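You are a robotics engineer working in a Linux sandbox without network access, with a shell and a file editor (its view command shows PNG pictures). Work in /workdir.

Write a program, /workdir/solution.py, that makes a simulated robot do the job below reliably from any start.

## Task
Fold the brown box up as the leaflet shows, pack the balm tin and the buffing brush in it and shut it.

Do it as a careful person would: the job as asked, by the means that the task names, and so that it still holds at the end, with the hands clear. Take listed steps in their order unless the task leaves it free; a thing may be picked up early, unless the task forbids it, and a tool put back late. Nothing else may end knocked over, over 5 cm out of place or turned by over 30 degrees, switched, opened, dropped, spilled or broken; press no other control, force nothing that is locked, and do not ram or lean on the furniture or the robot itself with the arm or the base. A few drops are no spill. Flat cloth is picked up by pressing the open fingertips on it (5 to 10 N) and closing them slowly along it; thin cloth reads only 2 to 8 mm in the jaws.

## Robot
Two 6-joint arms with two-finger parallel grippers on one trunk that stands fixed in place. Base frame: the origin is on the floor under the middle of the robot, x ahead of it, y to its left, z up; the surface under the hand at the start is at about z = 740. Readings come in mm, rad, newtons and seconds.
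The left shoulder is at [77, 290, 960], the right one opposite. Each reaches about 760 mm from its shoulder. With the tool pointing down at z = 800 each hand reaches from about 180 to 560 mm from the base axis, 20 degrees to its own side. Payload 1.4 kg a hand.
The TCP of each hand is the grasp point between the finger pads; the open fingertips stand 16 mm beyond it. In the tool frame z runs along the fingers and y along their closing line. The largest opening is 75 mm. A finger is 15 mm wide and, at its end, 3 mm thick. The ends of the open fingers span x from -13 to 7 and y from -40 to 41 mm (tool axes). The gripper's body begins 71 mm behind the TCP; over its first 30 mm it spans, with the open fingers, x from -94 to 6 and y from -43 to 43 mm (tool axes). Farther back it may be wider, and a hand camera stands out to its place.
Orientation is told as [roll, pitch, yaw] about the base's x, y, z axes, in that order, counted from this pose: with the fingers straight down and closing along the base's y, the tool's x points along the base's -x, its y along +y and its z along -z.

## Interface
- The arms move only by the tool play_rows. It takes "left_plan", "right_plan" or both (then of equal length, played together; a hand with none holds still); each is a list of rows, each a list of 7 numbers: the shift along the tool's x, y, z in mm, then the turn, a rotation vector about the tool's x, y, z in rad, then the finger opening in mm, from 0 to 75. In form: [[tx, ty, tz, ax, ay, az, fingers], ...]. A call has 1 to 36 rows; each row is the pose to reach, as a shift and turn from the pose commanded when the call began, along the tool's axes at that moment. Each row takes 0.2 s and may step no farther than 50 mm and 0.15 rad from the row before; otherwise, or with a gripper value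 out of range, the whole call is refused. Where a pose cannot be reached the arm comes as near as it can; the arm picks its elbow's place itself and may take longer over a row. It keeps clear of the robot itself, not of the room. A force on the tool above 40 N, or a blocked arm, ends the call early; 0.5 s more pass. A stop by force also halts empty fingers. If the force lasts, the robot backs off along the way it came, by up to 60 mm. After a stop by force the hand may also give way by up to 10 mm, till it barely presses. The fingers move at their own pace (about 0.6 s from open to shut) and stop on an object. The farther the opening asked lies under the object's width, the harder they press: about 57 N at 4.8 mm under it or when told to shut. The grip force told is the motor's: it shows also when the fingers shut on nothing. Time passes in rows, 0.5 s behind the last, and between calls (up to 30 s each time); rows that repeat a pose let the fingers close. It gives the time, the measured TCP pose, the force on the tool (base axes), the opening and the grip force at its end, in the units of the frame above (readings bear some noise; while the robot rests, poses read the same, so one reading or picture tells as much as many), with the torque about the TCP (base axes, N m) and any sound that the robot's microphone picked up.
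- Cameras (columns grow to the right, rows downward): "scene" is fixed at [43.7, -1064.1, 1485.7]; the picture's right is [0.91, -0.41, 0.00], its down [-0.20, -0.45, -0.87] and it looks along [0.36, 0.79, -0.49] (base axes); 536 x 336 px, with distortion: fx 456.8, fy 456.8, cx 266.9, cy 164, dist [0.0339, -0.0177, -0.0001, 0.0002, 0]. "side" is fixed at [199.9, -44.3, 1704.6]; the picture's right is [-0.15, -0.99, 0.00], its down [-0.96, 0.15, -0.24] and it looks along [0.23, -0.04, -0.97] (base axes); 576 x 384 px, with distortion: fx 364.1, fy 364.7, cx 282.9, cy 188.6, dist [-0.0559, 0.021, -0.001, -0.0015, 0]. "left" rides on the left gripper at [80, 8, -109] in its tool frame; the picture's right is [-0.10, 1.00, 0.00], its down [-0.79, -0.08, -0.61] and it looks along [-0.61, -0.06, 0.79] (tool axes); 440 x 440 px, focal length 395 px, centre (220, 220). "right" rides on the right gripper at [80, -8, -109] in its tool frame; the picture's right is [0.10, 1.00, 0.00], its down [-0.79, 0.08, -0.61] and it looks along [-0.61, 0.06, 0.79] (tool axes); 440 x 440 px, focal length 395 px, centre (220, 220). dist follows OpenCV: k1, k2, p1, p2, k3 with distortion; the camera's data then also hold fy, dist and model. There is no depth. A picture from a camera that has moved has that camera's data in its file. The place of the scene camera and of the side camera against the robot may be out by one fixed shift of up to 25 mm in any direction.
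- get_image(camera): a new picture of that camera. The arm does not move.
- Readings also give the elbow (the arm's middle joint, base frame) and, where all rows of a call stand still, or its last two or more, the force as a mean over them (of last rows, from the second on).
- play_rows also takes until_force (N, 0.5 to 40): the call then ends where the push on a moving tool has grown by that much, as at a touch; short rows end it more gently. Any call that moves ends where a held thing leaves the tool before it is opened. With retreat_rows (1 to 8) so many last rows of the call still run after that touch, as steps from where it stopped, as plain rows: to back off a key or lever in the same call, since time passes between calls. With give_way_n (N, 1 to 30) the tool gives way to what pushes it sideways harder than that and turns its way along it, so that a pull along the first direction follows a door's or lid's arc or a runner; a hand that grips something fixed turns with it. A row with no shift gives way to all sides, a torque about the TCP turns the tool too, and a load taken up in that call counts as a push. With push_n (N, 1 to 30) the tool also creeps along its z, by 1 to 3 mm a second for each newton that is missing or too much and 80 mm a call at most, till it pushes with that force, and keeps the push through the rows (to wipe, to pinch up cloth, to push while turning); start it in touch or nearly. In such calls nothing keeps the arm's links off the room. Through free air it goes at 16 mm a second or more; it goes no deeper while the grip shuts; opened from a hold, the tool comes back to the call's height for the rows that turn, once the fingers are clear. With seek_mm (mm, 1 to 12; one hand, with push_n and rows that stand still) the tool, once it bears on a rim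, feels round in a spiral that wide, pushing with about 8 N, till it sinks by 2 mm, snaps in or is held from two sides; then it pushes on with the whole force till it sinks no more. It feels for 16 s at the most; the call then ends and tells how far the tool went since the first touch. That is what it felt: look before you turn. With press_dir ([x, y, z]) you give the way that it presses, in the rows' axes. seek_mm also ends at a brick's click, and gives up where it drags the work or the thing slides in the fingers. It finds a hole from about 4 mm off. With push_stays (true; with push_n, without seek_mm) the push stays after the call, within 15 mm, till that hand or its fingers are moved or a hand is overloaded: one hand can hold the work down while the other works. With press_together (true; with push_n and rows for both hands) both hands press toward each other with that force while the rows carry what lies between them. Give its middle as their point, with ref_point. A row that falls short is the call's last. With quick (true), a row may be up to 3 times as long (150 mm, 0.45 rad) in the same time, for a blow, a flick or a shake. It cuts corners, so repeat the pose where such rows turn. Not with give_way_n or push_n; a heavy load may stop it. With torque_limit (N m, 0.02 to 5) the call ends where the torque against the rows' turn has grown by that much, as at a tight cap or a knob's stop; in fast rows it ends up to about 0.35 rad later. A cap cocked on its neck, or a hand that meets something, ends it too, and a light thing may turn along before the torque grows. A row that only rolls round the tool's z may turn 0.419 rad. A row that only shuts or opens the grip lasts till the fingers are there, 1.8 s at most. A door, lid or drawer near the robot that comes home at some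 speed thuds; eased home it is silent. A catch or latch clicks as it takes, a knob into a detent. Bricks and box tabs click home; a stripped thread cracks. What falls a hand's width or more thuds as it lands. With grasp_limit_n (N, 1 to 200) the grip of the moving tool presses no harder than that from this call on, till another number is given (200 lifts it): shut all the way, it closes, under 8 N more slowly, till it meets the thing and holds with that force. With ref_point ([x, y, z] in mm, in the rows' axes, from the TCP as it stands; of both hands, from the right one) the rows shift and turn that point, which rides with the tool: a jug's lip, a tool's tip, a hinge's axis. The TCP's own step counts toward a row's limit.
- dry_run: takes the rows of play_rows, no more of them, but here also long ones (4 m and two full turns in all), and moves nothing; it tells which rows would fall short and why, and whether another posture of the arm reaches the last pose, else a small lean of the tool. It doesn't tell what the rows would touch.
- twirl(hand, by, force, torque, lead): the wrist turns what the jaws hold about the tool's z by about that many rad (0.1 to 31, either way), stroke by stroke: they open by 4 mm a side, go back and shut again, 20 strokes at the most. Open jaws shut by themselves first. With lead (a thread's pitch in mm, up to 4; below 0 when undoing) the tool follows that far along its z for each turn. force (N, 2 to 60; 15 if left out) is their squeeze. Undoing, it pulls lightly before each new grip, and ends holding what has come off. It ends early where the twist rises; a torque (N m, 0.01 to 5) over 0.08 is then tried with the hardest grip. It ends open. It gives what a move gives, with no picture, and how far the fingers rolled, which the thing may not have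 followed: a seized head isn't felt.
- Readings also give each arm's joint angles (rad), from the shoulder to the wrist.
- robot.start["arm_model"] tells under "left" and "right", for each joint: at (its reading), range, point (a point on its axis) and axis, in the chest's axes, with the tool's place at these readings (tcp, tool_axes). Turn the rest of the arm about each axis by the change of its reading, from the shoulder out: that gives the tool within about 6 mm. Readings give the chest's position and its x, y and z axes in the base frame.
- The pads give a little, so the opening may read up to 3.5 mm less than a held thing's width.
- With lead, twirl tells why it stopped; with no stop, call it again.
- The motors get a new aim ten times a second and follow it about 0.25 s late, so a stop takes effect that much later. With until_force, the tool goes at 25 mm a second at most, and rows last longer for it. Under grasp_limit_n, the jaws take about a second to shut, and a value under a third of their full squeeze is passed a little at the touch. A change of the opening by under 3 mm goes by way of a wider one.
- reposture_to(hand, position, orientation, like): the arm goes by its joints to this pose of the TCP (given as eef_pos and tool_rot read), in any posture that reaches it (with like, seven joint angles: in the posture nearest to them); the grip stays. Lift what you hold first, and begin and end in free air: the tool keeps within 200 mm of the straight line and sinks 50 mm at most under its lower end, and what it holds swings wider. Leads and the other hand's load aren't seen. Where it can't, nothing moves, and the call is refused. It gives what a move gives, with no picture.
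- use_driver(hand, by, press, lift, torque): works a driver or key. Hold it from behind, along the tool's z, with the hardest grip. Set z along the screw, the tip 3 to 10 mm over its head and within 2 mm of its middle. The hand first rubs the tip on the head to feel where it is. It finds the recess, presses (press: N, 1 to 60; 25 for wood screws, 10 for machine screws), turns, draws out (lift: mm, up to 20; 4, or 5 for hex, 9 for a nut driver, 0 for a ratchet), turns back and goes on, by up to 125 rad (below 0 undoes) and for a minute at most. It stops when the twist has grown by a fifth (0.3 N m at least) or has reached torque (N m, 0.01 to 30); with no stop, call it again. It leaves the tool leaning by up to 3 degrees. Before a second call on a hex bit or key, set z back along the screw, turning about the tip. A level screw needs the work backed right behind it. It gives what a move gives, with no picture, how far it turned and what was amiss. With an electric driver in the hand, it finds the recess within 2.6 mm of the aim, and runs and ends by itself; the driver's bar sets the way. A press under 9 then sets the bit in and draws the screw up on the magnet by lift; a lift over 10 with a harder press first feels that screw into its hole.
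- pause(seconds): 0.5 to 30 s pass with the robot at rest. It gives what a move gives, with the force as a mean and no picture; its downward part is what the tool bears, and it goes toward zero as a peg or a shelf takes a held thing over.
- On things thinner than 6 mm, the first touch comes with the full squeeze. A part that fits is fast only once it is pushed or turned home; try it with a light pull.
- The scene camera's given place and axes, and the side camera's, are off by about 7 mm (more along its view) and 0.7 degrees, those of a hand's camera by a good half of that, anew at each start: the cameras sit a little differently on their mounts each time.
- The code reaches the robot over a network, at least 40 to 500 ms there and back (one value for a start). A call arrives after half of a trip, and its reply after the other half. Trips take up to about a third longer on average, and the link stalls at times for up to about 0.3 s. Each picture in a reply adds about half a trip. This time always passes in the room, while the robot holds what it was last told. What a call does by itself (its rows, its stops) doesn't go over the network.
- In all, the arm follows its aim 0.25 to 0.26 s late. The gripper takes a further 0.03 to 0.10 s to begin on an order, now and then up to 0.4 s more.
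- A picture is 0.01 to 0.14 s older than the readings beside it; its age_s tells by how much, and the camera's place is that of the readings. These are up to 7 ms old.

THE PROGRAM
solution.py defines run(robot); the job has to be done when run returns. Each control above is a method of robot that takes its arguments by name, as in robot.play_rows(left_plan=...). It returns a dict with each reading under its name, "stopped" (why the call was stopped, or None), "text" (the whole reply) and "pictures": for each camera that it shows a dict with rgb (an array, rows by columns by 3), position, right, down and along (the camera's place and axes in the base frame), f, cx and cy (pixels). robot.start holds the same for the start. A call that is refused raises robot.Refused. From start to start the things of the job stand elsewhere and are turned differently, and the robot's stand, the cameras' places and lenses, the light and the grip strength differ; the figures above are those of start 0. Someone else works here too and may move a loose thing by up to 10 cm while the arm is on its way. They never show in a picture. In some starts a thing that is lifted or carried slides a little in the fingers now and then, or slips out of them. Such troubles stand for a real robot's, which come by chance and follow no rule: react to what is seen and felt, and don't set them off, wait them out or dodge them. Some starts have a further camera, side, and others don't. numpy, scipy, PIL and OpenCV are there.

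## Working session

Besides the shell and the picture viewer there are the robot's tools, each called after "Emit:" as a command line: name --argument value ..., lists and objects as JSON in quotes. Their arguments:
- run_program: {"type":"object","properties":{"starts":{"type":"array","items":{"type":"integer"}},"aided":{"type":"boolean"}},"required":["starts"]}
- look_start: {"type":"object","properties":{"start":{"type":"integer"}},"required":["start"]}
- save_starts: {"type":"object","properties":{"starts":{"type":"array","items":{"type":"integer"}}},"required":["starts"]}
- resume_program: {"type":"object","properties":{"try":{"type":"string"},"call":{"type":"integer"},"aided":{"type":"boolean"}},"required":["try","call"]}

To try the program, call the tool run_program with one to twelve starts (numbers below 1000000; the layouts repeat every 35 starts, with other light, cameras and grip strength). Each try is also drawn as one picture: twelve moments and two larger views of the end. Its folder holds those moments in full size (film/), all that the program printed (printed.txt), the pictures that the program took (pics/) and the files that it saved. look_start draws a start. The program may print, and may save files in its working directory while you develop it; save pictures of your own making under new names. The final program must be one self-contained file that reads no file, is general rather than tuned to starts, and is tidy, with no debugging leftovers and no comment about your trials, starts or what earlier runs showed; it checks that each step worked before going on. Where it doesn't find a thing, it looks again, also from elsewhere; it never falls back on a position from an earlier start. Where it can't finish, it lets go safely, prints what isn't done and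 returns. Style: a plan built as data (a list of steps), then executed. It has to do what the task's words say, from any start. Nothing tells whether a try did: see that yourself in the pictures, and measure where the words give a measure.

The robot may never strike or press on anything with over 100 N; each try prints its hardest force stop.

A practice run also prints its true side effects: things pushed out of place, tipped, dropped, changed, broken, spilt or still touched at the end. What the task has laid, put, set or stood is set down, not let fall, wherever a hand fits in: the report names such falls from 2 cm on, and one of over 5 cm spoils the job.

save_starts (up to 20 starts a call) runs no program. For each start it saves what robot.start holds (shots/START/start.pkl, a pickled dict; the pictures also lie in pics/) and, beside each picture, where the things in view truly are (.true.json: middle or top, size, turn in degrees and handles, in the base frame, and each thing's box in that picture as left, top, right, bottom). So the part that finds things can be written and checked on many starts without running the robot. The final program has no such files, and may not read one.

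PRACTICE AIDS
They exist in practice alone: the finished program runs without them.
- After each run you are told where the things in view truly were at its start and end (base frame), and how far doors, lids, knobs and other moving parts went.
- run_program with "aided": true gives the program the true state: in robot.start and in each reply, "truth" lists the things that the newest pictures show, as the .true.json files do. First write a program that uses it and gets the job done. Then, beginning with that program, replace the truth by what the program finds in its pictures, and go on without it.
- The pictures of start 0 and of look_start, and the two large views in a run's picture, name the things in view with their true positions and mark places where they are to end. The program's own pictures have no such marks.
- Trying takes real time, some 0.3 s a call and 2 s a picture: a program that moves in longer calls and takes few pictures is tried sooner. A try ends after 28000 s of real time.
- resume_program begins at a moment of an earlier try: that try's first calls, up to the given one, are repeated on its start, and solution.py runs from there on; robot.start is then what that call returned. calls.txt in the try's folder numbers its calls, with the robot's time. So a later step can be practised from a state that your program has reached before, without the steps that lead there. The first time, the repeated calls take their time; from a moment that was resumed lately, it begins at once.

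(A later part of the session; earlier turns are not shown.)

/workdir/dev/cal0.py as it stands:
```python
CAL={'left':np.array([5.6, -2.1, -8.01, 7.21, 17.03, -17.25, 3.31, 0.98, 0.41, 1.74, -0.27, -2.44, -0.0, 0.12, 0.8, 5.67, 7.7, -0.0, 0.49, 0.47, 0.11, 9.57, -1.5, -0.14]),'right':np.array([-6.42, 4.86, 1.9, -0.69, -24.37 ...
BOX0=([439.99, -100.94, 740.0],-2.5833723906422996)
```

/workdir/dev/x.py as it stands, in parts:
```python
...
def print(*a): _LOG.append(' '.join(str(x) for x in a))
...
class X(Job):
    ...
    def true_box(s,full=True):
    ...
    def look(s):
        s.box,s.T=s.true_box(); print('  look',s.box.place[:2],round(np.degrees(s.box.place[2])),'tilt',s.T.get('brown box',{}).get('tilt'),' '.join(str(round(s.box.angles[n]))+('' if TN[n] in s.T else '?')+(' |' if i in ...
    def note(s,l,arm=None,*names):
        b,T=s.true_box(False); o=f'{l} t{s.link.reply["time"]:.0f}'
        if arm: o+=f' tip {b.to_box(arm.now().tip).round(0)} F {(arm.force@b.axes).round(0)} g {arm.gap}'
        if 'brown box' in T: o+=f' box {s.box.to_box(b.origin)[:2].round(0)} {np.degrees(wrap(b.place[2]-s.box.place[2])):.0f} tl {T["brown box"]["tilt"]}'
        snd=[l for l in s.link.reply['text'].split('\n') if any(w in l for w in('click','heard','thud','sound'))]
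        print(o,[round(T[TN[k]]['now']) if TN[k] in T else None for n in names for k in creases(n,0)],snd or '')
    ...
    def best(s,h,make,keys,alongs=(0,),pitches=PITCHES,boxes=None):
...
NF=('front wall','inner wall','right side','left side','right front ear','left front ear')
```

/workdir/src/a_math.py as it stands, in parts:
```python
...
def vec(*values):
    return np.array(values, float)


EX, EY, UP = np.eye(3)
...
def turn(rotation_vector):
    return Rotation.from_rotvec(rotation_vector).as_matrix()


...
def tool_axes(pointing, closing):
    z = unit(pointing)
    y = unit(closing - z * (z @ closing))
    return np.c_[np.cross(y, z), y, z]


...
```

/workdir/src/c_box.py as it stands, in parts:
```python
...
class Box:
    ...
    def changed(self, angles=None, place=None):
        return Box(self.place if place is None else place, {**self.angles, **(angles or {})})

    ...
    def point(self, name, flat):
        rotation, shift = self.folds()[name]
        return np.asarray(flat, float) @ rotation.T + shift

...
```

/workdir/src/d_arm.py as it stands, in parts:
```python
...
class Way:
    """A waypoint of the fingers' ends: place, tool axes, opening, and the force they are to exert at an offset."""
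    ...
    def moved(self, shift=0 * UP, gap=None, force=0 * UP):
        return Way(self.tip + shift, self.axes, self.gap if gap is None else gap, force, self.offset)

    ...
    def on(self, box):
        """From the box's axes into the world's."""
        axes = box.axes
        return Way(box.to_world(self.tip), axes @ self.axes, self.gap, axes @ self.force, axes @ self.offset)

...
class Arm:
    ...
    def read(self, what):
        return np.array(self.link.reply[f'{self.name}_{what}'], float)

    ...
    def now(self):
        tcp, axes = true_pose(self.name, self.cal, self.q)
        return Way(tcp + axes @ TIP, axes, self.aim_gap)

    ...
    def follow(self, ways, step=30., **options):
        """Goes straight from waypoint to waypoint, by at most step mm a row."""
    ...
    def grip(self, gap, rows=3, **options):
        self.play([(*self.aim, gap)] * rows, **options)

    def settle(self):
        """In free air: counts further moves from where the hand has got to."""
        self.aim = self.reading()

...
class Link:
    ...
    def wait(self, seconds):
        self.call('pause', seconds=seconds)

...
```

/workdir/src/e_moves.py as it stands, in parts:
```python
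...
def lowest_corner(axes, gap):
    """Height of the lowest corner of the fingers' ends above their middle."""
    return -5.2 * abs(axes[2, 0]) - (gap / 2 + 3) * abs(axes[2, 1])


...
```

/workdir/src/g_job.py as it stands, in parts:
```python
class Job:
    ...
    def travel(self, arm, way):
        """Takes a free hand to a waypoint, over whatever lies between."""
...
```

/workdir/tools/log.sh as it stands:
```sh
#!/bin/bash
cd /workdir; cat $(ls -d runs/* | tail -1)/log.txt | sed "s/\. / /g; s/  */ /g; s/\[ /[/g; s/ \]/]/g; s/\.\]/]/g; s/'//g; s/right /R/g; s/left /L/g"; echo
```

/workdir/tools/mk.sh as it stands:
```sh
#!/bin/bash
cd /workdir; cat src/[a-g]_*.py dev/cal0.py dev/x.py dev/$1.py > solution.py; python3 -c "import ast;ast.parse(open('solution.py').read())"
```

```bash
cd /workdir; cat > dev/e30.py <<'E'
def main(j,L,R):
    j.box=j.true_box(False)[0]; R.aim_gap=0
    level=turn(EY*np.radians(-10))@tool_axes(-UP,EY)
    for k,(front,a,b,reach,tilt,gap,fy,fz) in enumerate((
        (25,15,25,22,40,0,3,0),(45,16,26,18,30,0,4,0),(65,17,27,16,20,0,4,-1),(88,17,27,15,10,0,4,-3),(91,28,32,14,0,0,4,-7),(91,45,35,13,0,0,3,-12),(91,60,38,12,0,0,2,-15),(91,75,40,12,0,0,1,-18),(91,90,42,12,0,0,0,-20),
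        (91,90,42,12,0,30,0,-20),(91,90,55,14,0,30,-2,-16),(91,90,70,18,0,24,-3,-10))):
        touch=j.box.changed({'front wall':front,'wall top':a,'inner wall':b}).point('inner wall',(0,-121.3-reach,0))
        axes=turn(EX*np.radians(tilt))@level
        edge=3 if front+a+b<180 else 0
        tip=touch-(gap/2+edge)*EY-UP*lowest_corner(axes,0)
        j.follow(R,[Way(tip,axes,gap,vec(0,fy,fz),gap/2*EY)]*2,step=6); j.note(f'w{k} {tip[1:].round()}',R,*NF)
    for y,z,g in((-66,26,16),(-67,24,11),(-67,24,9)):
        j.follow(R,[Way(vec(0,y,z),axes,g)]*2,step=5); j.note(f'g{g}',R,*NF); print(R.read('grip_force'))
    R.grip(30); j.note('open',R,*NF); j.link.wait(5); j.note('wait',R,*NF)
E
tools/mk.sh e30
```

```text
(no output)
```

Emit:
resume_program --try "032_start0" --call 172 --aided true

```text
start 0: the program ran to its end; ended at 342 s after 17 calls; force stops 0; side effects: kit box is still touched; kit box inner is still touched; kit box left back ear is still touched; picture: runs/036_start0/film.png
truly, at the start (base frame, mm): brown box middle [440.0, -101.0, 741.0], turned -148.0 degrees; balm tin middle [366.0, 123.0, 752.0], turned 37.0 degrees; brown box inside top [441.0, -103.0, 743.0], turned -148.0 degrees; buffing brush middle [637.0, 54.0, 754.0], turned 19.0 degrees; brown box right side middle [344.0, -161.0, 741.0], turned to 0.0 degrees (shut 90.0, open 0.0); brown box right front ear middle [294.0, -81.0, 741.0], turned to -0.0 degrees (shut 90.0, open 0.0); brown box inner wall middle [364.0, 19.0, 741.0], turned to 0.0 degrees (shut 90.0, open 0.0); brown box wall top middle [377.0, -1.0, 741.0], turned to -0.0 degrees (shut 90.0, open 0.0); brown box right back ear middle [394.0, -240.0, 741.0], turned to 0.0 degrees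 (shut 90.0, open 0.0); brown box front wall middle [391.0, -22.0, 741.0], turned to -0.0 degrees (shut 90.0, open 0.0); brown box left front ear middle [485.0, 39.0, 741.0], turned to -0.0 degrees (shut 90.0, open 0.0); brown box back wall middle [490.0, -180.0, 741.0], turned to -0.0 degrees (shut 90.0, open 0.0); brown box right lid wing middle [450.0, -312.0, 741.0], turned to 0.0 degrees (shut 90.0, open 0.0); brown box lid middle [536.0, -255.0, 741.0], turned to 0.0 degrees (shut 90.0, open 0.0); brown box left side middle [536.0, -41.0, 741.0], turned to 0.0 degrees (shut 90.0, open 0.0); brown box left back ear middle [585.0, -120.0, 741.0], turned to 0.0 degrees (shut 90.0, open 0.0)
truly, at the end (base frame, mm): brown box middle [433.0, -300.0, 741.0], turned -9.0 degrees; balm tin middle [366.0, 123.0, 752.0], turned 37.0 degrees; brown box inside top [433.0, -299.0, 743.0], turned -9.0 degrees; buffing brush middle [637.0, 54.0, 754.0], turned 19.0 degrees; brown box inner wall middle [424.0, -357.0, 771.0], turned to 102.6 degrees (shut 90.0, open 0.0); brown box wall top middle [422.0, -370.0, 787.0], turned to 48.8 degrees (shut 90.0, open 0.0); brown box front wall middle [422.0, -372.0, 763.0], turned to 88.0 degrees (shut 90.0, open 0.0); brown box left back ear middle [377.0, -217.0, 764.0], turned to 77.0 degrees (shut 90.0, open 0.0); brown box left side middle [342.0, -286.0, 763.0], turned to 86.6 degrees (shut 90.0, open 0.0); brown box back wall middle [448.0, -208.0, 742.0], turned to 0.4 degrees (shut 90.0, open 0.0); brown box left front ear middle [358.0, -358.0, 765.0], turned to 89.3 degrees (shut 90.0, open 0.0); brown box right side middle [525.0, -315.0, 763.0], turned to 86.6 degrees (shut 90.0, open 0.0); brown box right back ear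 middle [513.0, -238.0, 764.0], turned to 74.6 degrees (shut 90.0, open 0.0); brown box lid middle [462.0, -121.0, 742.0], turned to -0.4 degrees (shut 90.0, open 0.0); brown box left lid wing middle [361.0, -102.0, 742.0], turned to 0.2 degrees (shut 90.0, open 0.0); brown box right lid wing middle [564.0, -135.0, 742.0], turned to 0.5 degrees (shut 90.0, open 0.0)
truly, parts that move: brown box right side turns from 90 (shut) to 0 (open) degrees: 0 at the start, 0 to 86.6 on the way, 86.6 at the end; brown box right front ear turns from 90 (shut) to 0 (open) degrees: -0 at the start, -0 to 97.8 on the way, 89.3 at the end; brown box inner wall turns from 90 (shut) to 0 (open) degrees: 0 at the start, 0 to 102.6 on the way, 102.6 at the end; brown box wall top turns from 90 (shut) to 0 (open) degrees: -0 at the start, -0 to 54.3 on the way, 48.8 at the end; brown box right back ear turns from 90 (shut) to 0 (open) degrees: 0 at the start, 0 to 74.7 on the way, 74.6 at the end; brown box front wall turns from 90 (shut) to 0 (open) degrees: -0 at the start, -0 to 91.4 on the way, 88 at the end; brown box left front ear turns from 90 (shut) to 0 (open) degrees: -0 at the start, -0 to 100.9 on the way, 89.3 at the end; brown box back wall turns from 90 (shut) to 0 (open) degrees: -0 at the start, -0 to 0.4 on the way, 0.4 at the end
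```

```bash
cd /workdir; tools/log.sh
```

```text
w0 [-129 46] t315 tip [1 -127 49] F [4 -6 -3] g 0.0 box [0 0] 0 tl 0 [24, 17, 28, 85, 88, 72, 82] 
w1 [-111 58] t316 tip [2 -104 65] F [-1 -3 0] g 0.0 box [0 0] 0 tl 0 [47, 18, 29, 79, 86, 77, 83] 
w2 [-90 65] t318 tip [1 -80 71] F [4 -5 0] g 0.0 box [0 0] 0 tl 0 [71, 16, 26, 78, 85, 84, 87] 
w3 [-65 65] t320 tip [1 -57 70] F [5 -3 1] g 0.0 box [0 0] 0 tl 0 [91, 15, 24, 78, 85, 92, 91] 
w4 [-59 59] t322 tip [1 -49 64] F [1 -2 3] g 0.0 box [0 0] 0 tl 0 [91, 24, 36, 78, 84, 95, 101] 
w5 [-56 54] t323 tip [0 -46 57] F [-2 -1 6] g 0.0 box [0 0] 0 tl 0 [91, 36, 39, 78, 84, 97, 101] 
w6 [-53 48] t324 tip [0 -45 51] F [1 -1 8] g 0.0 box [0 0] 0 tl 0 [91, 48, 41, 81, 84, 98, 101] 
w7 [-53 43] t326 tip [-0 -46 44] F [2 -1 10] g 0.0 box [0 0] 0 tl 0 [91, 49, 60, 83, 84, 96, 97] 
w8 [-54 38] t327 tip [-0 -48 40] F [1 -0 11] g 0.0 box [0 0] 0 tl 0 [91, 51, 71, 84, 84, 94, 95] 
w9 [-69 38] t328 tip [-1 -43 37] F [1 8 6] g 29.1 box [0 -1] 0 tl 0 [87, 54, 87, 85, 85, 89, 89] 
w10 [-70 35] t330 tip [0 -44 36] F [-2 10 8] g 29.1 box [0 -2] -1 tl 0 [88, 54, 95, 86, 86, 89, 89] 
w11 [-69 29] t331 tip [0 -47 34] F [2 7 8] g 23.4 box [0 -2] -1 tl 0 [88, 54, 100, 86, 86, 89, 89] 
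g16 t332 tip [1 -48 36] F [-4 3 3] g 15.3 box [0 -2] -1 tl 0 [87, 51, 94, 86, 86, 89, 89] 
0.1
g11 t333 tip [1 -50 35] F [1 4 6] g 10.9 box [0 -2] -1 tl 0 [87, 50, 92, 86, 86, 89, 89] 
0.1
g9 t335 tip [1 -49 34] F [2 2 6] g 8.9 box [0 -3] -1 tl 0 [87, 49, 94, 86, 86, 89, 89] 
0.0
open t336 tip [1 -43 34] F [-0 5 4] g 29.2 box [1 -4] -1 tl 0 [88, 49, 103, 86, 86, 89, 89] 
wait t342 tip [1 -43 34] F [-6 7 3] g 29.2 box [1 -4] -1 tl 0 [88, 49, 103, 87, 87, 89, 89] 
```

```bash
cd /workdir; cat > dev/e31.py <<'E'
def main(j,L,R):
    j.box=j.true_box(False)[0]; R.aim_gap=8
    j.link.wait(5); j.note('sq',R,*NF)
    for g in(20,35,50,75): R.grip(g); j.note(f'open{g}',R,*NF)
    R.follow([R.now().moved(60*UP)]); j.link.wait(5); j.look()
    def ways(p,f,a):
        level=turn(EY*np.radians(p))@tool_axes(-UP,f*EX); W=[]
        for front,tilt,out,dz,fy,fz in((j.box.angles['front wall'],20,14,-8,0,0),(70,20,5,-7,2,0),(88,20,5,-7,4,0),(91,10,5,-3,4,-2),(91,0,3,0,4,-8),(91,0,1,-1,4,-16),(91,0,0,-3,3,-24),(91,0,0,-4,2,-30),(91,0,0,-5,2,-34)):
            ridge=j.box.changed({'front wall':front}).point('inner wall',(0,-121.3,1.5))+1.5*UP
            W.append(Way(ridge-out*EY+dz*UP,turn(EX*np.radians(tilt))@level,0,vec(0,fy,fz)))
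        return W
    W=j.best('right',ways,lambda m:[(m,None)])
    j.travel(R,W[0].moved(40*UP).on(j.box)); j.follow(R,[W[0].moved(6*UP)],step=10); R.settle()
    for k,w in enumerate(W):
        j.follow(R,[w]*2,step=5); j.note(f'w{k} {w.tip[1:].round()}',R,*NF)
    j.link.wait(5); j.follow(R,[W[-1].moved(30*UP)]); j.note('up',R,*NF); j.look()
E
tools/mk.sh e31
```

```text
(no output)
```

Emit:
resume_program --try "034_start0" --call 189 --aided true

```text
start 0: the program ran to its end; ended at 383 s after 27 calls; force stops 0; side effects: kit box is still touched; picture: runs/037_start0/film.png
truly, at the start (base frame, mm): brown box middle [440.0, -101.0, 741.0], turned -148.0 degrees; balm tin middle [366.0, 123.0, 752.0], turned 37.0 degrees; brown box inside top [441.0, -103.0, 743.0], turned -148.0 degrees; buffing brush middle [637.0, 54.0, 754.0], turned 19.0 degrees; brown box right side middle [344.0, -161.0, 741.0], turned to 0.0 degrees (shut 90.0, open 0.0); brown box right front ear middle [294.0, -81.0, 741.0], turned to -0.0 degrees (shut 90.0, open 0.0); brown box inner wall middle [364.0, 19.0, 741.0], turned to 0.0 degrees (shut 90.0, open 0.0); brown box wall top middle [377.0, -1.0, 741.0], turned to -0.0 degrees (shut 90.0, open 0.0); brown box right back ear middle [394.0, -240.0, 741.0], turned to 0.0 degrees (shut 90.0, open 0.0); brown box front wall middle [391.0, -22.0, 741.0], turned to -0.0 degrees (shut 90.0, open 0.0); brown box left front ear middle [485.0, 39.0, 741.0], turned to -0.0 degrees (shut 90.0, open 0.0); brown box back wall middle [490.0, -180.0, 741.0], turned to -0.0 degrees (shut 90.0, open 0.0); brown box right lid wing middle [450.0, -312.0, 741.0], turned to 0.0 degrees (shut 90.0, open 0.0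); brown box lid middle [536.0, -255.0, 741.0], turned to 0.0 degrees (shut 90.0, open 0.0); brown box left side middle [536.0, -41.0, 741.0], turned to 0.0 degrees (shut 90.0, open 0.0); brown box left back ear middle [585.0, -120.0, 741.0], turned to 0.0 degrees (shut 90.0, open 0.0)
truly, at the end (base frame, mm): brown box middle [439.0, -292.0, 741.0], turned -3.0 degrees; balm tin middle [366.0, 123.0, 752.0], turned 37.0 degrees; brown box inside top [439.0, -291.0, 743.0], turned -3.0 degrees; buffing brush middle [637.0, 54.0, 754.0], turned 19.0 degrees; brown box inner wall middle [435.0, -373.0, 792.0], turned to 71.4 degrees (shut 90.0, open 0.0); brown box left back ear middle [374.0, -215.0, 764.0], turned to 75.7 degrees (shut 90.0, open 0.0); brown box wall top middle [434.0, -391.0, 779.0], turned to 29.9 degrees (shut 90.0, open 0.0); brown box left side middle [347.0, -287.0, 763.0], turned to 86.5 degrees (shut 90.0, open 0.0); brown box front wall middle [435.0, -377.0, 759.0], turned to 51.6 degrees (shut 90.0, open 0.0); brown box back wall middle [444.0, -199.0, 741.0], turned to 0.0 degrees (shut 90.0, open 0.0); brown box left front ear middle [370.0, -360.0, 765.0], turned to 84.4 degrees (shut 90.0, open 0.0); brown box right front ear middle [502.0, -367.0, 765.0], turned to 83.6 degrees (shut 90.0, open 0.0); brown box right side middle [532.0, -297.0, 763.0], turned to 85.4 degrees (shut 90.0, open 0.0); brown box lid middle [449.0, -111.0, 742.0], turned to -0.0 degrees (shut 90.0, open 0.0); brown box left lid wing middle [346.0, -103.0, 742.0], turned to 0.2 degrees (shut 90.0, open 0.0); brown box right lid wing middle [552.0, -114.0, 742.0], turned to 0.5 degrees (shut 90.0, open 0.0)
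truly, parts that move: brown box right side turns from 90 (shut) to 0 (open) degrees: 0 at the start, 0 to 87.5 on the way, 85.4 at the end; brown box right front ear turns from 90 (shut) to 0 (open) degrees: -0 at the start, -0 to 91.1 on the way, 83.6 at the end; brown box inner wall turns from 90 (shut) to 0 (open) degrees: 0 at the start, 0 to 123.8 on the way, 71.4 at the end; brown box wall top turns from 90 (shut) to 0 (open) degrees: -0 at the start, -0 to 56 on the way, 29.9 at the end; brown box right back ear turns from 90 (shut) to 0 (open) degrees: 0 at the start, 0 to 74.7 on the way, 74.6 at the end; brown box front wall turns from 90 (shut) to 0 (open) degrees: -0 at the start, -0 to 90.7 on the way, 51.6 at the end; brown box left front ear turns from 90 (shut) to 0 (open) degrees: -0 at the start, -0 to 90.1 on the way, 84.4 at the end; brown box back wall turns from 90 (shut) to 0 (open) degrees: -0 at the start, -0.4 to 0.3 on the way, 0 at the end
```

```bash
cd /workdir; tools/log.sh
```

```text
sq t341 tip [0 -69 24] F [0 0 2] g 8.6 box [0 0] 0 tl 0 [91, 56, 122, 88, 88, None, None] 
open20 t342 tip [-0 -65 24] F [-3 1 2] g 19.6 box [0 -3] 0 tl 0 [89, 46, 110, 88, 88, None, None] 
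open35 t344 tip [0 -63 25] F [-0 -1 0] g 34.6 box [0 -3] 0 tl 0 [86, 42, 101, 88, 88, None, None] 
open50 t346 tip [0 -64 24] F [-2 0 -0] g 50.2 box [0 -3] 0 tl 0 [67, 30, 72, 87, 87, None, None] 
open75 t347 tip [0 -65 25] F [2 0 0] g 74.7 box [0 -3] 0 tl 0 [52, 30, 71, 87, 87, None, None] 
 look [433 -301] -8 tilt 0 87 87 | 85 85 75 76 | 52 30 71 | 0 0 | 0 0 0
best R[0.1 0 1 0]
w0 [-113 35] t362 tip [1 -113 35] F [-5 2 2] g 0.0 box [0 0] 0 tl 0 [52, 30, 71, 87, 87, 85, 85] 
w1 [-90 43] t364 tip [1 -88 41] F [2 -2 -0] g 0.0 box [0 0] 0 tl 0 [76, 30, 71, 86, 87, 88, 88] 
w2 [-75 45] t366 tip [-3 -77 41] F [4 -5 -1] g 0.0 box [3 3] 2 tl 0 [90, 30, 71, 86, 86, 91, 90] 
w3 [-72 49] t367 tip [-8 -76 45] F [3 -6 0] g 0.0 box [5 9] 5 tl 0 [91, 30, 71, 86, 86, 91, 90] 
w4 [-70 52] t369 tip [-8 -76 45] F [5 -5 4] g 0.0 box [5 10] 5 tl 0 [91, 30, 71, 86, 86, 91, 90] 
w5 [-68 51] t370 tip [-9 -76 44] F [-1 -5 13] g 0.0 box [5 10] 5 tl 0 [91, 30, 71, 86, 86, 91, 90] 
w6 [-67 49] t372 tip [-12 -76 41] F [0 -7 22] g 0.0 box [5 10] 5 tl 0 [91, 30, 71, 86, 86, 91, 90] 
w7 [-67 48] t373 tip [-13 -76 39] F [0 -6 27] g 0.0 box [5 10] 5 tl 0 [91, 30, 71, 86, 86, 91, 90] 
w8 [-67 47] t374 tip [-14 -76 37] F [-2 -6 30] g 0.0 box [5 10] 5 tl 0 [91, 30, 71, 86, 86, 91, 90] 
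up t381 tip [-4 -80 71] F [1 -1 -2] g 0.0 box [5 10] 5 tl 0 [52, 30, 71, 85, 86, 84, 84] 
 look [439 -292] -3 tilt 0 85 86 | 84 84 75 76 | 52 30 71 | 0 0 | 0 0 0?
```

```bash
cd /workdir; cat > dev/e32.py <<'E'
def main(j,L,R):
    j.box=j.true_box(False)[0]; R.aim_gap=0
    level=turn(EY*np.radians(-10))@tool_axes(-UP,EY)
    def at(front,a,b,reach,tilt,gap,fz=0):
        touch=j.box.changed({'front wall':front,'wall top':a,'inner wall':b}).point('inner wall',(0,-121.3-reach,0))
        axes=turn(EX*np.radians(tilt))@level
        return Way(touch-(gap/2+2)*axes[:,1]-UP*lowest_corner(axes,0),axes,gap,vec(0,0,fz))
    W=[at(25,15,25,26,40,10),at(45,16,26,24,30,10),at(65,17,27,23,20,10),at(88,17,27,22,10,10),at(92,28,32,22,0,10,-3),at(92,45,38,21,0,10,-7),
       Way(vec(0,-55,48),level,10,-14*UP),Way(vec(0,-56,46),level,10,-22*UP),Way(vec(0,-56,44),level,10,-28*UP),Way(vec(0,-56,43),level,10,-28*UP),
       at(92,60,25,22,0,10),at(92,55,22,28,0,10),at(92,55,22,28,0,46),at(92,70,32,27,0,46),at(92,85,45,26,0,46)]
    W+=[Way(vec(0,y,z),level,g) for y,z,g in((-60,32,40),(-63,30,32),(-65,28,24),(-67,26,17),(-68,24,12),(-68,24,9))]
    for k,w in enumerate(W):
        j.follow(R,[w]*2,step=6); j.note(f'w{k} {w.tip[1:].round()}',R,*NF)
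        if k==9: j.link.wait(5)
    print(R.read('grip_force'))
    R.grip(30); j.note('open',R,*NF); j.link.wait(5); j.note('wait',R,*NF)
E
tools/mk.sh e32
```

```text
(no output)
```

Emit:
resume_program --try "032_start0" --call 172 --aided true

```text
start 0: the program ran to its end; ended at 356 s after 24 calls; force stops 0; side effects: kit box is still touched; kit box inner is still touched; picture: runs/038_start0/film.png
truly, at the start (base frame, mm): brown box middle [440.0, -101.0, 741.0], turned -148.0 degrees; balm tin middle [366.0, 123.0, 752.0], turned 37.0 degrees; brown box inside top [441.0, -103.0, 743.0], turned -148.0 degrees; buffing brush middle [637.0, 54.0, 754.0], turned 19.0 degrees; brown box right side middle [344.0, -161.0, 741.0], turned to 0.0 degrees (shut 90.0, open 0.0); brown box right front ear middle [294.0, -81.0, 741.0], turned to -0.0 degrees (shut 90.0, open 0.0); brown box inner wall middle [364.0, 19.0, 741.0], turned to 0.0 degrees (shut 90.0, open 0.0); brown box wall top middle [377.0, -1.0, 741.0], turned to -0.0 degrees (shut 90.0, open 0.0); brown box right back ear middle [394.0, -240.0, 741.0], turned to 0.0 degrees (shut 90.0, open 0.0); brown box front wall middle [391.0, -22.0, 741.0], turned to -0.0 degrees (shut 90.0, open 0.0); brown box left front ear middle [485.0, 39.0, 741.0], turned to -0.0 degrees (shut 90.0, open 0.0); brown box back wall middle [490.0, -180.0, 741.0], turned to -0.0 degrees (shut 90.0, open 0.0); brown box right lid wing middle [450.0, -312.0, 741.0], turned to 0.0 degrees (shut 90.0, open 0.0); brown box lid middle [536.0, -255.0, 741.0], turned to 0.0 degrees (shut 90.0, open 0.0); brown box left side middle [536.0, -41.0, 741.0], turned to 0.0 degrees (shut 90.0,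 open 0.0); brown box left back ear middle [585.0, -120.0, 741.0], turned to 0.0 degrees (shut 90.0, open 0.0)
truly, at the end (base frame, mm): brown box middle [434.0, -297.0, 741.0], turned -8.0 degrees; balm tin middle [366.0, 123.0, 752.0], turned 37.0 degrees; brown box inside top [434.0, -296.0, 743.0], turned -8.0 degrees; buffing brush middle [637.0, 54.0, 754.0], turned 19.0 degrees; brown box inner wall middle [421.0, -388.0, 769.0], turned to 36.3 degrees (shut 90.0, open 0.0); brown box left back ear middle [377.0, -215.0, 763.0], turned to 77.3 degrees (shut 90.0, open 0.0); brown box front wall middle [420.0, -389.0, 747.0], turned to 15.5 degrees (shut 90.0, open 0.0); brown box wall top middle [418.0, -408.0, 756.0], turned to 99.5 degrees (shut 90.0, open 0.0); brown box left side middle [343.0, -284.0, 763.0], turned to 89.1 degrees (shut 90.0, open 0.0); brown box right front ear middle [487.0, -375.0, 763.0], turned to 88.4 degrees (shut 90.0, open 0.0); brown box left front ear middle [360.0, -356.0, 763.0], turned to 88.4 degrees (shut 90.0, open 0.0); brown box back wall middle [447.0, -205.0, 741.0], turned to 0.2 degrees (shut 90.0, open 0.0); brown box right side middle [524.0, -310.0, 763.0], turned to 90.0 degrees (shut 90.0, open 0.0); brown box right back ear middle [511.0, -233.0, 763.0], turned to 74.6 degrees (shut 90.0, open 0.0); brown box lid middle [459.0, -118.0, 742.0], turned to -0.2 degrees (shut 90.0, open 0.0); brown box left lid wing middle [358.0, -100.0, 742.0], turned to 0.2 degrees (shut 90.0, open 0.0)
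truly, parts that move: brown box right side turns from 90 (shut) to 0 (open) degrees: 0 at the start, 0 to 91.2 on the way, 90 at the end; brown box right front ear turns from 90 (shut) to 0 (open) degrees: -0 at the start, -0 to 96.1 on the way, 88.4 at the end; brown box inner wall turns from 90 (shut) to 0 (open) degrees: 0 at the start, 0 to 48 on the way, 36.3 at the end; brown box wall top turns from 90 (shut) to 0 (open) degrees: -0 at the start, -0 to 99.5 on the way, 99.5 at the end; brown box right back ear turns from 90 (shut) to 0 (open) degrees: 0 at the start, 0 to 74.7 on the way, 74.6 at the end; brown box front wall turns from 90 (shut) to 0 (open) degrees: -0 at the start, -0 to 90.8 on the way, 15.5 at the end; brown box left front ear turns from 90 (shut) to 0 (open) degrees: -0 at the start, -0 to 95.7 on the way, 88.4 at the end; brown box back wall turns from 90 (shut) to 0 (open) degrees: -0 at the start, -0 to 0.2 on the way, 0.2 at the end
```

```bash
cd /workdir; tools/log.sh
```

```text
w0 [-133 45] t314 tip [-0 -135 45] F [4 -5 -3] g 9.6 box [0 0] 0 tl 0 [24, 16, 26, 85, 88, 72, 82] 
w1 [-114 61] t316 tip [1 -116 63] F [4 -4 -2] g 9.6 box [0 0] 0 tl 0 [44, 16, 26, 80, 86, 76, 83] 
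w2 [-91 69] t318 tip [1 -91 73] F [4 -3 1] g 9.7 box [0 0] 0 tl 0 [65, 16, 26, 78, 85, 83, 86] 
w3 [-65 69] t320 tip [1 -65 74] F [4 -3 -0] g 9.7 box [0 0] 0 tl 0 [86, 16, 25, 78, 84, 89, 89] 
w4 [-55 63] t322 tip [1 -55 69] F [-1 -2 3] g 9.7 box [0 0] 0 tl 0 [91, 20, 33, 78, 84, 93, 91] 
w5 [-51 53] t323 tip [1 -49 61] F [-0 -2 7] g 10.3 box [0 0] 0 tl 0 [91, 31, 39, 78, 84, 95, 92] 
w6 [-55 48] t324 tip [0 -50 52] F [0 1 10] g 10.3 box [0 0] 0 tl 0 [91, 40, 48, 80, 84, 96, 93] 
w7 [-56 46] t326 tip [-1 -49 45] F [2 2 12] g 9.6 box [0 0] 0 tl 0 [91, 64, 47, 85, 85, 96, 96] 
w8 [-56 44] t327 tip [-2 -48 38] F [2 0 8] g 9.7 box [0 0] 0 tl 0 [90, 87, 42, 89, 89, 93, 93] 
w9 [-56 43] t328 tip [-4 -48 37] F [1 0 7] g 9.7 box [0 0] 0 tl 0 [87, 91, 41, 89, 89, 89, 89] 
w10 [-49 51] t336 tip [1 -47 57] F [-1 -0 -2] g 10.0 box [0 -1] 0 tl 0 [75, 68, 28, 88, 88, 88, 88] 
w11 [-44 56] t337 tip [3 -43 61] F [1 -1 -2] g 10.1 box [0 -1] 0 tl 0 [71, 65, 27, 88, 88, 88, 88] 
w12 [-62 56] t339 tip [3 -59 62] F [2 -0 -0] g 46.1 box [0 -1] 0 tl 0 [49, 59, 26, 87, 88, 84, 85] 
w13 [-62 42] t340 tip [3 -59 53] F [-0 0 5] g 46.1 box [0 -1] 0 tl 0 [44, 72, 29, 86, 88, 83, 84] 
w14 [-68 29] t342 tip [3 -65 41] F [-0 -0 6] g 46.1 box [0 -1] 0 tl 0 [27, 87, 35, 88, 88, 79, 82] 
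w15 [-60 32] t343 tip [3 -64 41] F [0 -2 6] g 40.4 box [0 -1] 0 tl 0 [29, 88, 35, 88, 88, 84, 84] 
w16 [-63 30] t344 tip [3 -66 41] F [2 -1 9] g 32.4 box [0 -1] 0 tl 0 [32, 89, 36, 90, 90, 88, 89] 
w17 [-65 28] t345 tip [2 -69 40] F [-1 -2 11] g 24.7 box [0 -1] 0 tl 0 [34, 90, 35, 90, 90, 89, 90] 
w18 [-67 26] t347 tip [2 -73 40] F [-2 -3 12] g 16.7 box [0 -1] 0 tl 0 [32, 91, 35, 91, 91, 87, 88] 
w19 [-68 24] t348 tip [2 -76 38] F [-4 -2 15] g 13.9 box [0 -1] 0 tl 0 [26, 93, 34, 91, 91, 86, 86] 
w20 [-68 24] t349 tip [3 -78 37] F [-5 -3 13] g 11.5 box [0 -1] 0 tl 0 [18, 96, 34, 91, 91, 85, 85] 
12.9
open t350 tip [3 -73 35] F [-1 -2 6] g 30.6 box [0 -1] 0 tl 0 [14, 96, 35, 91, 89, 83, 83] 
wait t356 tip [2 -71 34] F [-1 -3 5] g 30.3 box [1 -1] 0 tl 0 [16, 99, 36, 90, 89, 88, 88] 
```

```bash
cd /workdir; cat > dev/e33.py <<'E'
def main(j,L,R):
    j.box=j.true_box(False)[0]; R.aim_gap=0
    level=turn(EY*np.radians(-10))@tool_axes(-UP,EY)
    def at(front,a,b,reach,tilt,gap,fy=0,fz=0):
        touch=j.box.changed({'front wall':front,'wall top':a,'inner wall':b}).point('inner wall',(0,-121.3-reach,0))
        axes=turn(EX*np.radians(tilt))@level
        tip=touch-(gap/2+2)*axes[:,1]-UP*lowest_corner(axes,0)
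        if front==0: tip[2]=2.5-lowest_corner(axes,0)
        return Way(tip,axes,gap,vec(0,fy,fz))
    W=[at(0,7,14,56,45,0),at(0,7,14,34,45,0),at(10,11,20,30,45,0),at(25,15,25,26,40,0),at(45,16,26,20,30,0,1),at(65,17,27,15,20,0,2),at(90,17,27,13,10,28,3),at(91,30,33,13,5,28,3,-7),at(91,50,38,13,5,28,2,-11),
       at(91,70,42,13,5,28,1,-12),at(91,90,45,13,5,26,0,-12),at(91,90,60,14,0,22,0,-6),at(91,90,72,16,0,17,0,-3)]
    W+=[Way(vec(0,y,z),level,g) for y,z,g in((-67,26,14),(-68,24,11),(-68,24,9))]
    for k,w in enumerate(W):
        j.follow(R,[w]*2,step=6); j.note(f'w{k} {w.tip[1:].round()}',R,*NF)
    print(R.read('grip_force'))
    R.grip(30); j.note('open',R,*NF); j.link.wait(5); j.note('wait',R,*NF)
E
tools/mk.sh e33
```

```text
(no output)
```

Emit:
resume_program --try "032_start0" --call 169 --aided true

```text
start 0: the program ran to its end; ended at 330 s after 14 calls; force stops 1, the hardest at 41 N; side effects: kit box is still touched; kit box roll is still touched; kit box inner is still touched; picture: runs/039_start0/film.png
truly, at the start (base frame, mm): brown box middle [440.0, -101.0, 741.0], turned -148.0 degrees; balm tin middle [366.0, 123.0, 752.0], turned 37.0 degrees; brown box inside top [441.0, -103.0, 743.0], turned -148.0 degrees; buffing brush middle [637.0, 54.0, 754.0], turned 19.0 degrees; brown box right side middle [344.0, -161.0, 741.0], turned to 0.0 degrees (shut 90.0, open 0.0); brown box right front ear middle [294.0, -81.0, 741.0], turned to -0.0 degrees (shut 90.0, open 0.0); brown box inner wall middle [364.0, 19.0, 741.0], turned to 0.0 degrees (shut 90.0, open 0.0); brown box wall top middle [377.0, -1.0, 741.0], turned to -0.0 degrees (shut 90.0, open 0.0); brown box right back ear middle [394.0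, -240.0, 741.0], turned to 0.0 degrees (shut 90.0, open 0.0); brown box front wall middle [391.0, -22.0, 741.0], turned to -0.0 degrees (shut 90.0, open 0.0); brown box left front ear middle [485.0, 39.0, 741.0], turned to -0.0 degrees (shut 90.0, open 0.0); brown box back wall middle [490.0, -180.0, 741.0], turned to -0.0 degrees (shut 90.0, open 0.0); brown box right lid wing middle [450.0, -312.0, 741.0], turned to 0.0 degrees (shut 90.0, open 0.0); brown box lid middle [536.0, -255.0, 741.0], turned to 0.0 degrees (shut 90.0, open 0.0); brown box left side middle [536.0, -41.0, 741.0], turned to 0.0 degrees (shut 90.0, open 0.0); brown box left back ear middle [585.0, -120.0, 741.0], turned to 0.0 degrees (shut 90.0, open 0.0)
truly, at the end (base frame, mm): brown box middle [433.0, -296.0, 741.0], turned -8.0 degrees; balm tin middle [366.0, 123.0, 752.0], turned 37.0 degrees; brown box inside top [433.0, -294.0, 743.0], turned -8.0 degrees; buffing brush middle [637.0, 54.0, 754.0], turned 19.0 degrees; brown box wall top middle [424.0, -363.0, 787.0], turned to 48.6 degrees (shut 90.0, open 0.0); brown box inner wall middle [427.0, -340.0, 784.0], turned to 53.2 degrees (shut 90.0, open 0.0); brown box front wall middle [423.0, -366.0, 763.0], turned to 91.4 degrees (shut 90.0, open 0.0); brown box left back ear middle [375.0, -214.0, 765.0], turned to 78.4 degrees (shut 90.0, open 0.0); brown box left side middle [341.0, -283.0, 763.0], turned to 85.0 degrees (shut 90.0, open 0.0); brown box back wall middle [446.0, -204.0, 742.0], turned to 0.2 degrees (shut 90.0, open 0.0); brown box left front ear middle [358.0, -346.0, 765.0], turned to 106.7 degrees (shut 90.0, open 0.0); brown box right back ear middle [514.0, -232.0, 765.0], turned to 74.7 degrees (shut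 90.0, open 0.0); brown box right side middle [526.0, -309.0, 763.0], turned to 83.6 degrees (shut 90.0, open 0.0); brown box lid middle [459.0, -117.0, 742.0], turned to -0.1 degrees (shut 90.0, open 0.0); brown box left lid wing middle [357.0, -99.0, 742.0], turned to 0.2 degrees (shut 90.0, open 0.0); brown box right lid wing middle [561.0, -129.0, 742.0], turned to 0.5 degrees (shut 90.0, open 0.0)
truly, parts that move: brown box right side turns from 90 (shut) to 0 (open) degrees: 0 at the start, 0 to 85.4 on the way, 83.6 at the end; brown box right front ear turns from 90 (shut) to 0 (open) degrees: -0 at the start, -0 to 101.1 on the way, 100.3 at the end; brown box inner wall turns from 90 (shut) to 0 (open) degrees: 0 at the start, 0 to 53.5 on the way, 53.2 at the end; brown box wall top turns from 90 (shut) to 0 (open) degrees: -0 at the start, -0 to 48.6 on the way, 48.6 at the end; brown box right back ear turns from 90 (shut) to 0 (open) degrees: 0 at the start, 0 to 74.7 on the way, 74.7 at the end; brown box front wall turns from 90 (shut) to 0 (open) degrees: -0 at the start, -0 to 92.3 on the way, 91.4 at the end; brown box left front ear turns from 90 (shut) to 0 (open) degrees: -0 at the start, -0 to 113.7 on the way, 106.7 at the end; brown box back wall turns from 90 (shut) to 0 (open) degrees: -0 at the start, -0 to 0.2 on the way, 0.2 at the end
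ERR
```

```bash
cd /workdir; tools/log.sh
```

```text
w0 [-175 5] t310 tip [0 -173 3] F [1 -2 1] g 0.0 box [0 -1] 0 tl 0 [0, 7, 14, 85, 88, 72, 82] 
w1 [-155 5] t312 tip [-0 -159 3] F [1 -6 3] g 0.0 box [0 -1] 0 tl 0 [0, 7, 14, 85, 88, 72, 82] 
w2 [-145 31] t314 tip [-1 -145 24] F [4 -5 -4] g 0.0 box [0 -1] 0 tl 0 [8, 12, 20, 85, 88, 72, 82] 
w3 [-130 48] t315 tip [-1 -133 40] F [3 -6 -3] g 0.0 box [0 -1] 0 tl 0 [16, 17, 28, 85, 88, 72, 82] 
w4 [-109 59] t317 tip [1 -115 53] F [2 -8 -0] g 0.0 box [0 -1] 0 tl 0 [28, 24, 37, 84, 88, 73, 82] 
w5 [-89 63] t319 tip [1 -87 60] F [4 -5 1] g 0.0 box [0 -1] 0 tl 0 [69, 15, 22, 78, 85, 84, 86] 
w6 [-77 60] t321 tip [0 -74 60] F [4 -5 4] g 27.7 box [0 -1] 0 tl 0 [91, 20, 27, 78, 84, 94, 100] 
w7 [-72 57] t322 tip [-0 -69 54] F [3 -4 9] g 27.9 box [0 -1] 0 tl 0 [92, 35, 35, 78, 84, 100, 113] 
w8 [-68 50] t323 tip [-1 -67 50] F [-1 -5 19] g 28.0 box [0 -1] 0 tl 0 [92, 37, 46, 79, 84, 100, 114] 
w9 [-68 43] t325 tip [-4 -67 45] F [-0 -6 28] g 27.9 box [0 -1] 0 tl 0 [92, 39, 51, 80, 84, 101, 113] 
w10 [-69 36] t326 tip [-5 -67 41] F [-1 -3 35] g 26.3 box [0 -1] 0 tl 0 [92, 42, 52, 81, 84, 101, 112] 
w11 [-69 34] t327 tip [-5 -65 41] F [-1 -4 33] g 22.4 box [0 -1] 0 tl 0 [92, 45, 53, 82, 84, 101, 107] 
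w12 [-68 30] t328 tip [-5 -63 41] F [-2 -1 34] g 17.3 box [0 -1] 0 tl 0 [92, 47, 54, 83, 84, 101, 107] 
Trouble(the Rarm stopped: stopped in row 2 (Rhand): the force on the tool passed its limit at 41 N (the readings are from after the stop); the commanded pose is now the measured one) [(run, 787), (main, 825), (follow, 674), (follow, 436), (play, 423)] []
```

```bash
cd /workdir; cat > dev/e34.py <<'E'
DY=0
def main(j,L,R):
    j.box=j.true_box(False)[0]; R.aim_gap=0
    level=turn(EY*np.radians(-10))@tool_axes(-UP,EY)
    def at(front,a,b,reach,tilt,gap,fy=0,fz=0):
        touch=j.box.changed({'front wall':front,'wall top':a,'inner wall':b}).point('inner wall',(0,-121.3-reach,0))
        axes=turn(EX*np.radians(tilt))@level
        tip=touch-(gap/2+2)*axes[:,1]-UP*lowest_corner(axes,0)
        if front==0: tip[2]=2.5-lowest_corner(axes,0)
        return Way(tip,axes,gap,vec(0,fy,fz))
    W=[at(0,7,14,56,45,0),at(0,7,14,34,45,0),at(10,11,20,30,45,0),at(25,15,25,26,40,0),at(45,16,26,22,30,0,1),at(65,17,27,17,20,0,2),at(86,17,27,15,10,30,2),at(86,30,33,14,5,30,1,-7),at(85,50,38,14,5,30,0,-11),
       at(85,70,42,14,5,28,-1,-12),at(86,90,45,14,5,26,-1,-12),at(87,90,60,15,0,22,0,-6),at(88,90,72,17,0,17,0,-3)]
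    W+=[Way(vec(0,y,z),level,g) for y,z,g in((-68,26,14),(-68,24,11),(-68,24,9))]
    for k,w in enumerate(W):
        j.follow(R,[w.moved(DY*EY,force=w.force)]*2,step=6)
        if k>4: j.note(f'w{k} {w.tip[1:].round()}',R,*NF)
    print(R.read('grip_force'))
    R.grip(30); j.note('open',R,*NF); j.link.wait(5); j.note('wait',R,*NF)
E
tools/mk.sh e34
```

```text
(no output)
```

Emit:
resume_program --try "032_start0" --call 169 --aided true

```text
start 0: the program ran to its end; ended at 339 s after 18 calls; force stops 0; side effects: kit box is still touched; kit box front is still touched; kit box inner is still touched; picture: runs/040_start0/film.png
truly, at the start (base frame, mm): brown box middle [440.0, -101.0, 741.0], turned -148.0 degrees; balm tin middle [366.0, 123.0, 752.0], turned 37.0 degrees; brown box inside top [441.0, -103.0, 743.0], turned -148.0 degrees; buffing brush middle [637.0, 54.0, 754.0], turned 19.0 degrees; brown box right side middle [344.0, -161.0, 741.0], turned to 0.0 degrees (shut 90.0, open 0.0); brown box right front ear middle [294.0, -81.0, 741.0], turned to -0.0 degrees (shut 90.0, open 0.0); brown box inner wall middle [364.0, 19.0, 741.0], turned to 0.0 degrees (shut 90.0, open 0.0); brown box wall top middle [377.0, -1.0, 741.0], turned to -0.0 degrees (shut 90.0, open 0.0); brown box right back ear middle [394.0, -240.0, 741.0], turned to 0.0 degrees (shut 90.0, open 0.0); brown box front wall middle [391.0, -22.0, 741.0], turned to -0.0 degrees (shut 90.0, open 0.0); brown box left front ear middle [485.0, 39.0, 741.0], turned to -0.0 degrees (shut 90.0, open 0.0); brown box back wall middle [490.0, -180.0, 741.0], turned to -0.0 degrees (shut 90.0, open 0.0); brown box right lid wing middle [450.0, -312.0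, 741.0], turned to 0.0 degrees (shut 90.0, open 0.0); brown box lid middle [536.0, -255.0, 741.0], turned to 0.0 degrees (shut 90.0, open 0.0); brown box left side middle [536.0, -41.0, 741.0], turned to 0.0 degrees (shut 90.0, open 0.0); brown box left back ear middle [585.0, -120.0, 741.0], turned to 0.0 degrees (shut 90.0, open 0.0)
truly, at the end (base frame, mm): brown box middle [433.0, -297.0, 741.0], turned -8.0 degrees; balm tin middle [366.0, 123.0, 752.0], turned 37.0 degrees; brown box inside top [434.0, -295.0, 743.0], turned -8.0 degrees; buffing brush middle [637.0, 54.0, 754.0], turned 19.0 degrees; brown box wall top middle [423.0, -366.0, 785.0], turned to 88.8 degrees (shut 90.0, open 0.0); brown box inner wall middle [426.0, -349.0, 769.0], turned to 51.7 degrees (shut 90.0, open 0.0); brown box front wall middle [423.0, -369.0, 763.0], turned to 87.2 degrees (shut 90.0, open 0.0); brown box left back ear middle [377.0, -214.0, 763.0], turned to 77.6 degrees (shut 90.0, open 0.0); brown box left side middle [343.0, -284.0, 763.0], turned to 89.8 degrees (shut 90.0, open 0.0); brown box left front ear middle [360.0, -355.0, 763.0], turned to 89.4 degrees (shut 90.0, open 0.0); brown box right front ear middle [487.0, -374.0, 763.0], turned to 89.4 degrees (shut 90.0, open 0.0); brown box back wall middle [447.0, -205.0, 741.0], turned to 0.3 degrees (shut 90.0, open 0.0); brown box right side middle [524.0, -310.0, 763.0], turned to 89.7 degrees (shut 90.0, open 0.0); brown box right back ear middle [511.0, -233.0, 763.0], turned to 74.7 degrees (shut 90.0, open 0.0); brown box lid middle [459.0, -117.0, 742.0], turned to -0.2 degrees (shut 90.0, open 0.0); brown box left lid wing middle [358.0, -100.0, 742.0], turned to 0.2 degrees (shut 90.0, open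 0.0)
truly, parts that move: brown box right side turns from 90 (shut) to 0 (open) degrees: 0 at the start, 0 to 90 on the way, 89.7 at the end; brown box right front ear turns from 90 (shut) to 0 (open) degrees: -0 at the start, -0 to 98.2 on the way, 89.4 at the end; brown box inner wall turns from 90 (shut) to 0 (open) degrees: 0 at the start, 0 to 64.4 on the way, 51.7 at the end; brown box wall top turns from 90 (shut) to 0 (open) degrees: -0 at the start, -0 to 96.7 on the way, 88.8 at the end; brown box right back ear turns from 90 (shut) to 0 (open) degrees: 0 at the start, 0 to 74.7 on the way, 74.7 at the end; brown box front wall turns from 90 (shut) to 0 (open) degrees: -0 at the start, -0 to 91.5 on the way, 87.2 at the end; brown box left front ear turns from 90 (shut) to 0 (open) degrees: -0 at the start, -0 to 102.7 on the way, 89.4 at the end; brown box back wall turns from 90 (shut) to 0 (open) degrees: -0 at the start, -0 to 0.3 on the way, 0.3 at the end
```

```bash
cd /workdir; tools/log.sh
```

```text
w5 [-88 65] t319 tip [0 -85 60] F [5 -5 -0] g 0.0 box [0 -1] 0 tl 0 [71, 14, 22, 78, 85, 84, 87] 
w6 [-81 62] t321 tip [-0 -77 61] F [3 -4 3] g 29.5 box [0 -1] 0 tl 0 [91, 16, 23, 78, 84, 93, 95] 
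w7 [-77 59] t322 tip [-1 -72 56] F [3 -2 9] g 30.0 box [0 -1] 0 tl 0 [92, 30, 35, 78, 84, 96, 103] 
w8 [-74 52] t323 tip [-1 -69 49] F [-1 -0 11] g 30.4 box [0 -1] 0 tl 0 [92, 49, 37, 81, 84, 98, 103] 
w9 [-71 44] t324 tip [-2 -68 44] F [-0 -3 20] g 28.0 box [0 -1] 0 tl 0 [91, 59, 42, 84, 84, 97, 97] 
w10 [-71 37] t326 tip [-5 -65 31] F [0 2 6] g 26.1 box [0 -1] 0 tl 0 [87, 86, 46, 89, 89, 89, 89] 
w11 [-71 34] t328 tip [-4 -63 30] F [4 -1 3] g 22.2 box [0 -1] 0 tl 0 [88, 92, 52, 89, 89, 90, 90] 
w12 [-69 30] t329 tip [-4 -64 29] F [-2 3 6] g 20.1 box [0 -1] 0 tl 0 [88, 96, 53, 90, 90, 90, 90] 
w13 [-68 26] t330 tip [-4 -65 28] F [1 -3 13] g 15.9 box [0 -1] 0 tl 0 [89, 97, 60, 90, 90, 90, 90] 
w14 [-68 24] t331 tip [-4 -65 28] F [1 -2 16] g 14.9 box [0 -1] 0 tl 0 [90, 93, 64, 90, 90, 90, 90] 
w15 [-68 24] t332 tip [-4 -65 28] F [1 -4 16] g 14.8 box [0 -1] 0 tl 0 [90, 93, 64, 90, 90, 90, 90] 
57.1
open t334 tip [-2 -63 24] F [-1 1 4] g 29.8 box [0 -1] 0 tl 0 [87, 89, 52, 90, 90, 89, 89] 
wait t339 tip [-2 -62 23] F [-1 2 4] g 29.8 box [0 -2] 0 tl 0 [87, 89, 52, 90, 90, 89, 89] 
```

```bash
cd /workdir; tail -19 runs/040_start0/calls.txt | tr '\n' ';'; python3 - <<'E'
s=open('dev/e34.py').read()
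s=s.replace("at(87,90,60,15,0,22,0,-6),at(88,90,72,17,0,17,0,-3)]","at(87,90,50,22,0,30,0,-4),at(88,90,58,30,0,30,0,-2)]")
s=s.replace("((-68,26,14),(-68,24,11),(-68,24,9))","((-64,18,22),(-66,19,17),(-67,20,13),(-68,20,10),(-68,18,9),(-68,15,9))").replace("if k>4","if k>8")
open('dev/e34.py','w').write(s)
E
tools/mk.sh e34
```

```text
169 308.7 s play_rows;170 310.0 s play_rows;171 311.7 s play_rows;172 313.6 s play_rows;173 315.5 s play_rows;174 317.4 s play_rows;175 319.3 s play_rows;176 320.6 s play_rows;177 321.9 s play_rows;178 323.2 s play_rows;179 324.5 s play_rows;180 325.8 s play_rows;181 327.6 s play_rows;182 328.8 s play_rows;183 329.9 s play_rows;184 330.9 s play_rows;185 332.0 s play_rows;186 333.5 s play_rows;187 339.2 s pause;
```

Emit:
resume_program --try "032_start0" --call 169 --aided true

```text
start 0: the program ran to its end; ended at 362 s after 38 calls; force stops 0; side effects: kit box inner is still touched; picture: runs/041_start0/film.png
truly, at the start (base frame, mm): brown box middle [440.0, -101.0, 741.0], turned -148.0 degrees; balm tin middle [366.0, 123.0, 752.0], turned 37.0 degrees; brown box inside top [441.0, -103.0, 743.0], turned -148.0 degrees; buffing brush middle [637.0, 54.0, 754.0], turned 19.0 degrees; brown box right side middle [344.0, -161.0, 741.0], turned to 0.0 degrees (shut 90.0, open 0.0); brown box right front ear middle [294.0, -81.0, 741.0], turned to -0.0 degrees (shut 90.0, open 0.0); brown box inner wall middle [364.0, 19.0, 741.0], turned to 0.0 degrees (shut 90.0, open 0.0); brown box wall top middle [377.0, -1.0, 741.0], turned to -0.0 degrees (shut 90.0, open 0.0); brown box right back ear middle [394.0, -240.0, 741.0], turned to 0.0 degrees (shut 90.0, open 0.0); brown box front wall middle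 [391.0, -22.0, 741.0], turned to -0.0 degrees (shut 90.0, open 0.0); brown box left front ear middle [485.0, 39.0, 741.0], turned to -0.0 degrees (shut 90.0, open 0.0); brown box back wall middle [490.0, -180.0, 741.0], turned to -0.0 degrees (shut 90.0, open 0.0); brown box right lid wing middle [450.0, -312.0, 741.0], turned to 0.0 degrees (shut 90.0, open 0.0); brown box lid middle [536.0, -255.0, 741.0], turned to 0.0 degrees (shut 90.0, open 0.0); brown box left side middle [536.0, -41.0, 741.0], turned to 0.0 degrees (shut 90.0, open 0.0); brown box left back ear middle [585.0, -120.0, 741.0], turned to 0.0 degrees (shut 90.0, open 0.0)
truly, at the end (base frame, mm): brown box middle [436.0, -299.0, 742.0], turned -8.0 degrees; balm tin middle [366.0, 123.0, 752.0], turned 37.0 degrees; brown box inside top [436.0, -297.0, 743.0], turned -8.0 degrees; buffing brush middle [637.0, 54.0, 754.0], turned 19.0 degrees; brown box inner wall middle [428.0, -355.0, 769.0], turned to 85.4 degrees (shut 90.0, open 0.0); brown box wall top middle [426.0, -368.0, 786.0], turned to 67.2 degrees (shut 90.0, open 0.0); brown box front wall middle [426.0, -371.0, 763.0], turned to 87.2 degrees (shut 90.0, open 0.0); brown box left back ear middle [378.0, -216.0, 764.0], turned to 76.9 degrees (shut 90.0, open 0.0); brown box left side middle [344.0, -286.0, 763.0], turned to 88.1 degrees (shut 90.0, open 0.0); brown box left front ear middle [362.0, -358.0, 764.0], turned to 89.3 degrees (shut 90.0, open 0.0); brown box right front ear middle [491.0, -375.0, 764.0], turned to 89.3 degrees (shut 90.0, open 0.0); brown box back wall middle [448.0, -206.0, 742.0], turned to -0.0 degrees (shut 90.0, open 0.0); brown box right side middle [527.0, -311.0, 763.0], turned to 88.1 degrees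 (shut 90.0, open 0.0); brown box right back ear middle [514.0, -234.0, 764.0], turned to 74.2 degrees (shut 90.0, open 0.0); brown box lid middle [460.0, -119.0, 741.0], turned to 0.0 degrees (shut 90.0, open 0.0); brown box left lid wing middle [358.0, -102.0, 742.0], turned to 0.2 degrees (shut 90.0, open 0.0)
truly, parts that move: brown box right side turns from 90 (shut) to 0 (open) degrees: 0 at the start, 0 to 90.1 on the way, 88.1 at the end; brown box right front ear turns from 90 (shut) to 0 (open) degrees: -0 at the start, -0 to 98 on the way, 89.3 at the end; brown box inner wall turns from 90 (shut) to 0 (open) degrees: 0 at the start, 0 to 109.9 on the way, 85.4 at the end; brown box wall top turns from 90 (shut) to 0 (open) degrees: -0 at the start, -0 to 96.8 on the way, 67.2 at the end; brown box right back ear turns from 90 (shut) to 0 (open) degrees: 0 at the start, 0 to 74.7 on the way, 74.2 at the end; brown box front wall turns from 90 (shut) to 0 (open) degrees: -0 at the start, -0 to 91.4 on the way, 87.2 at the end; brown box left front ear turns from 90 (shut) to 0 (open) degrees: -0 at the start, -0 to 100.8 on the way, 89.3 at the end; brown box back wall turns from 90 (shut) to 0 (open) degrees: -0 at the start, -0.4 to 0.3 on the way, -0 at the end
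```

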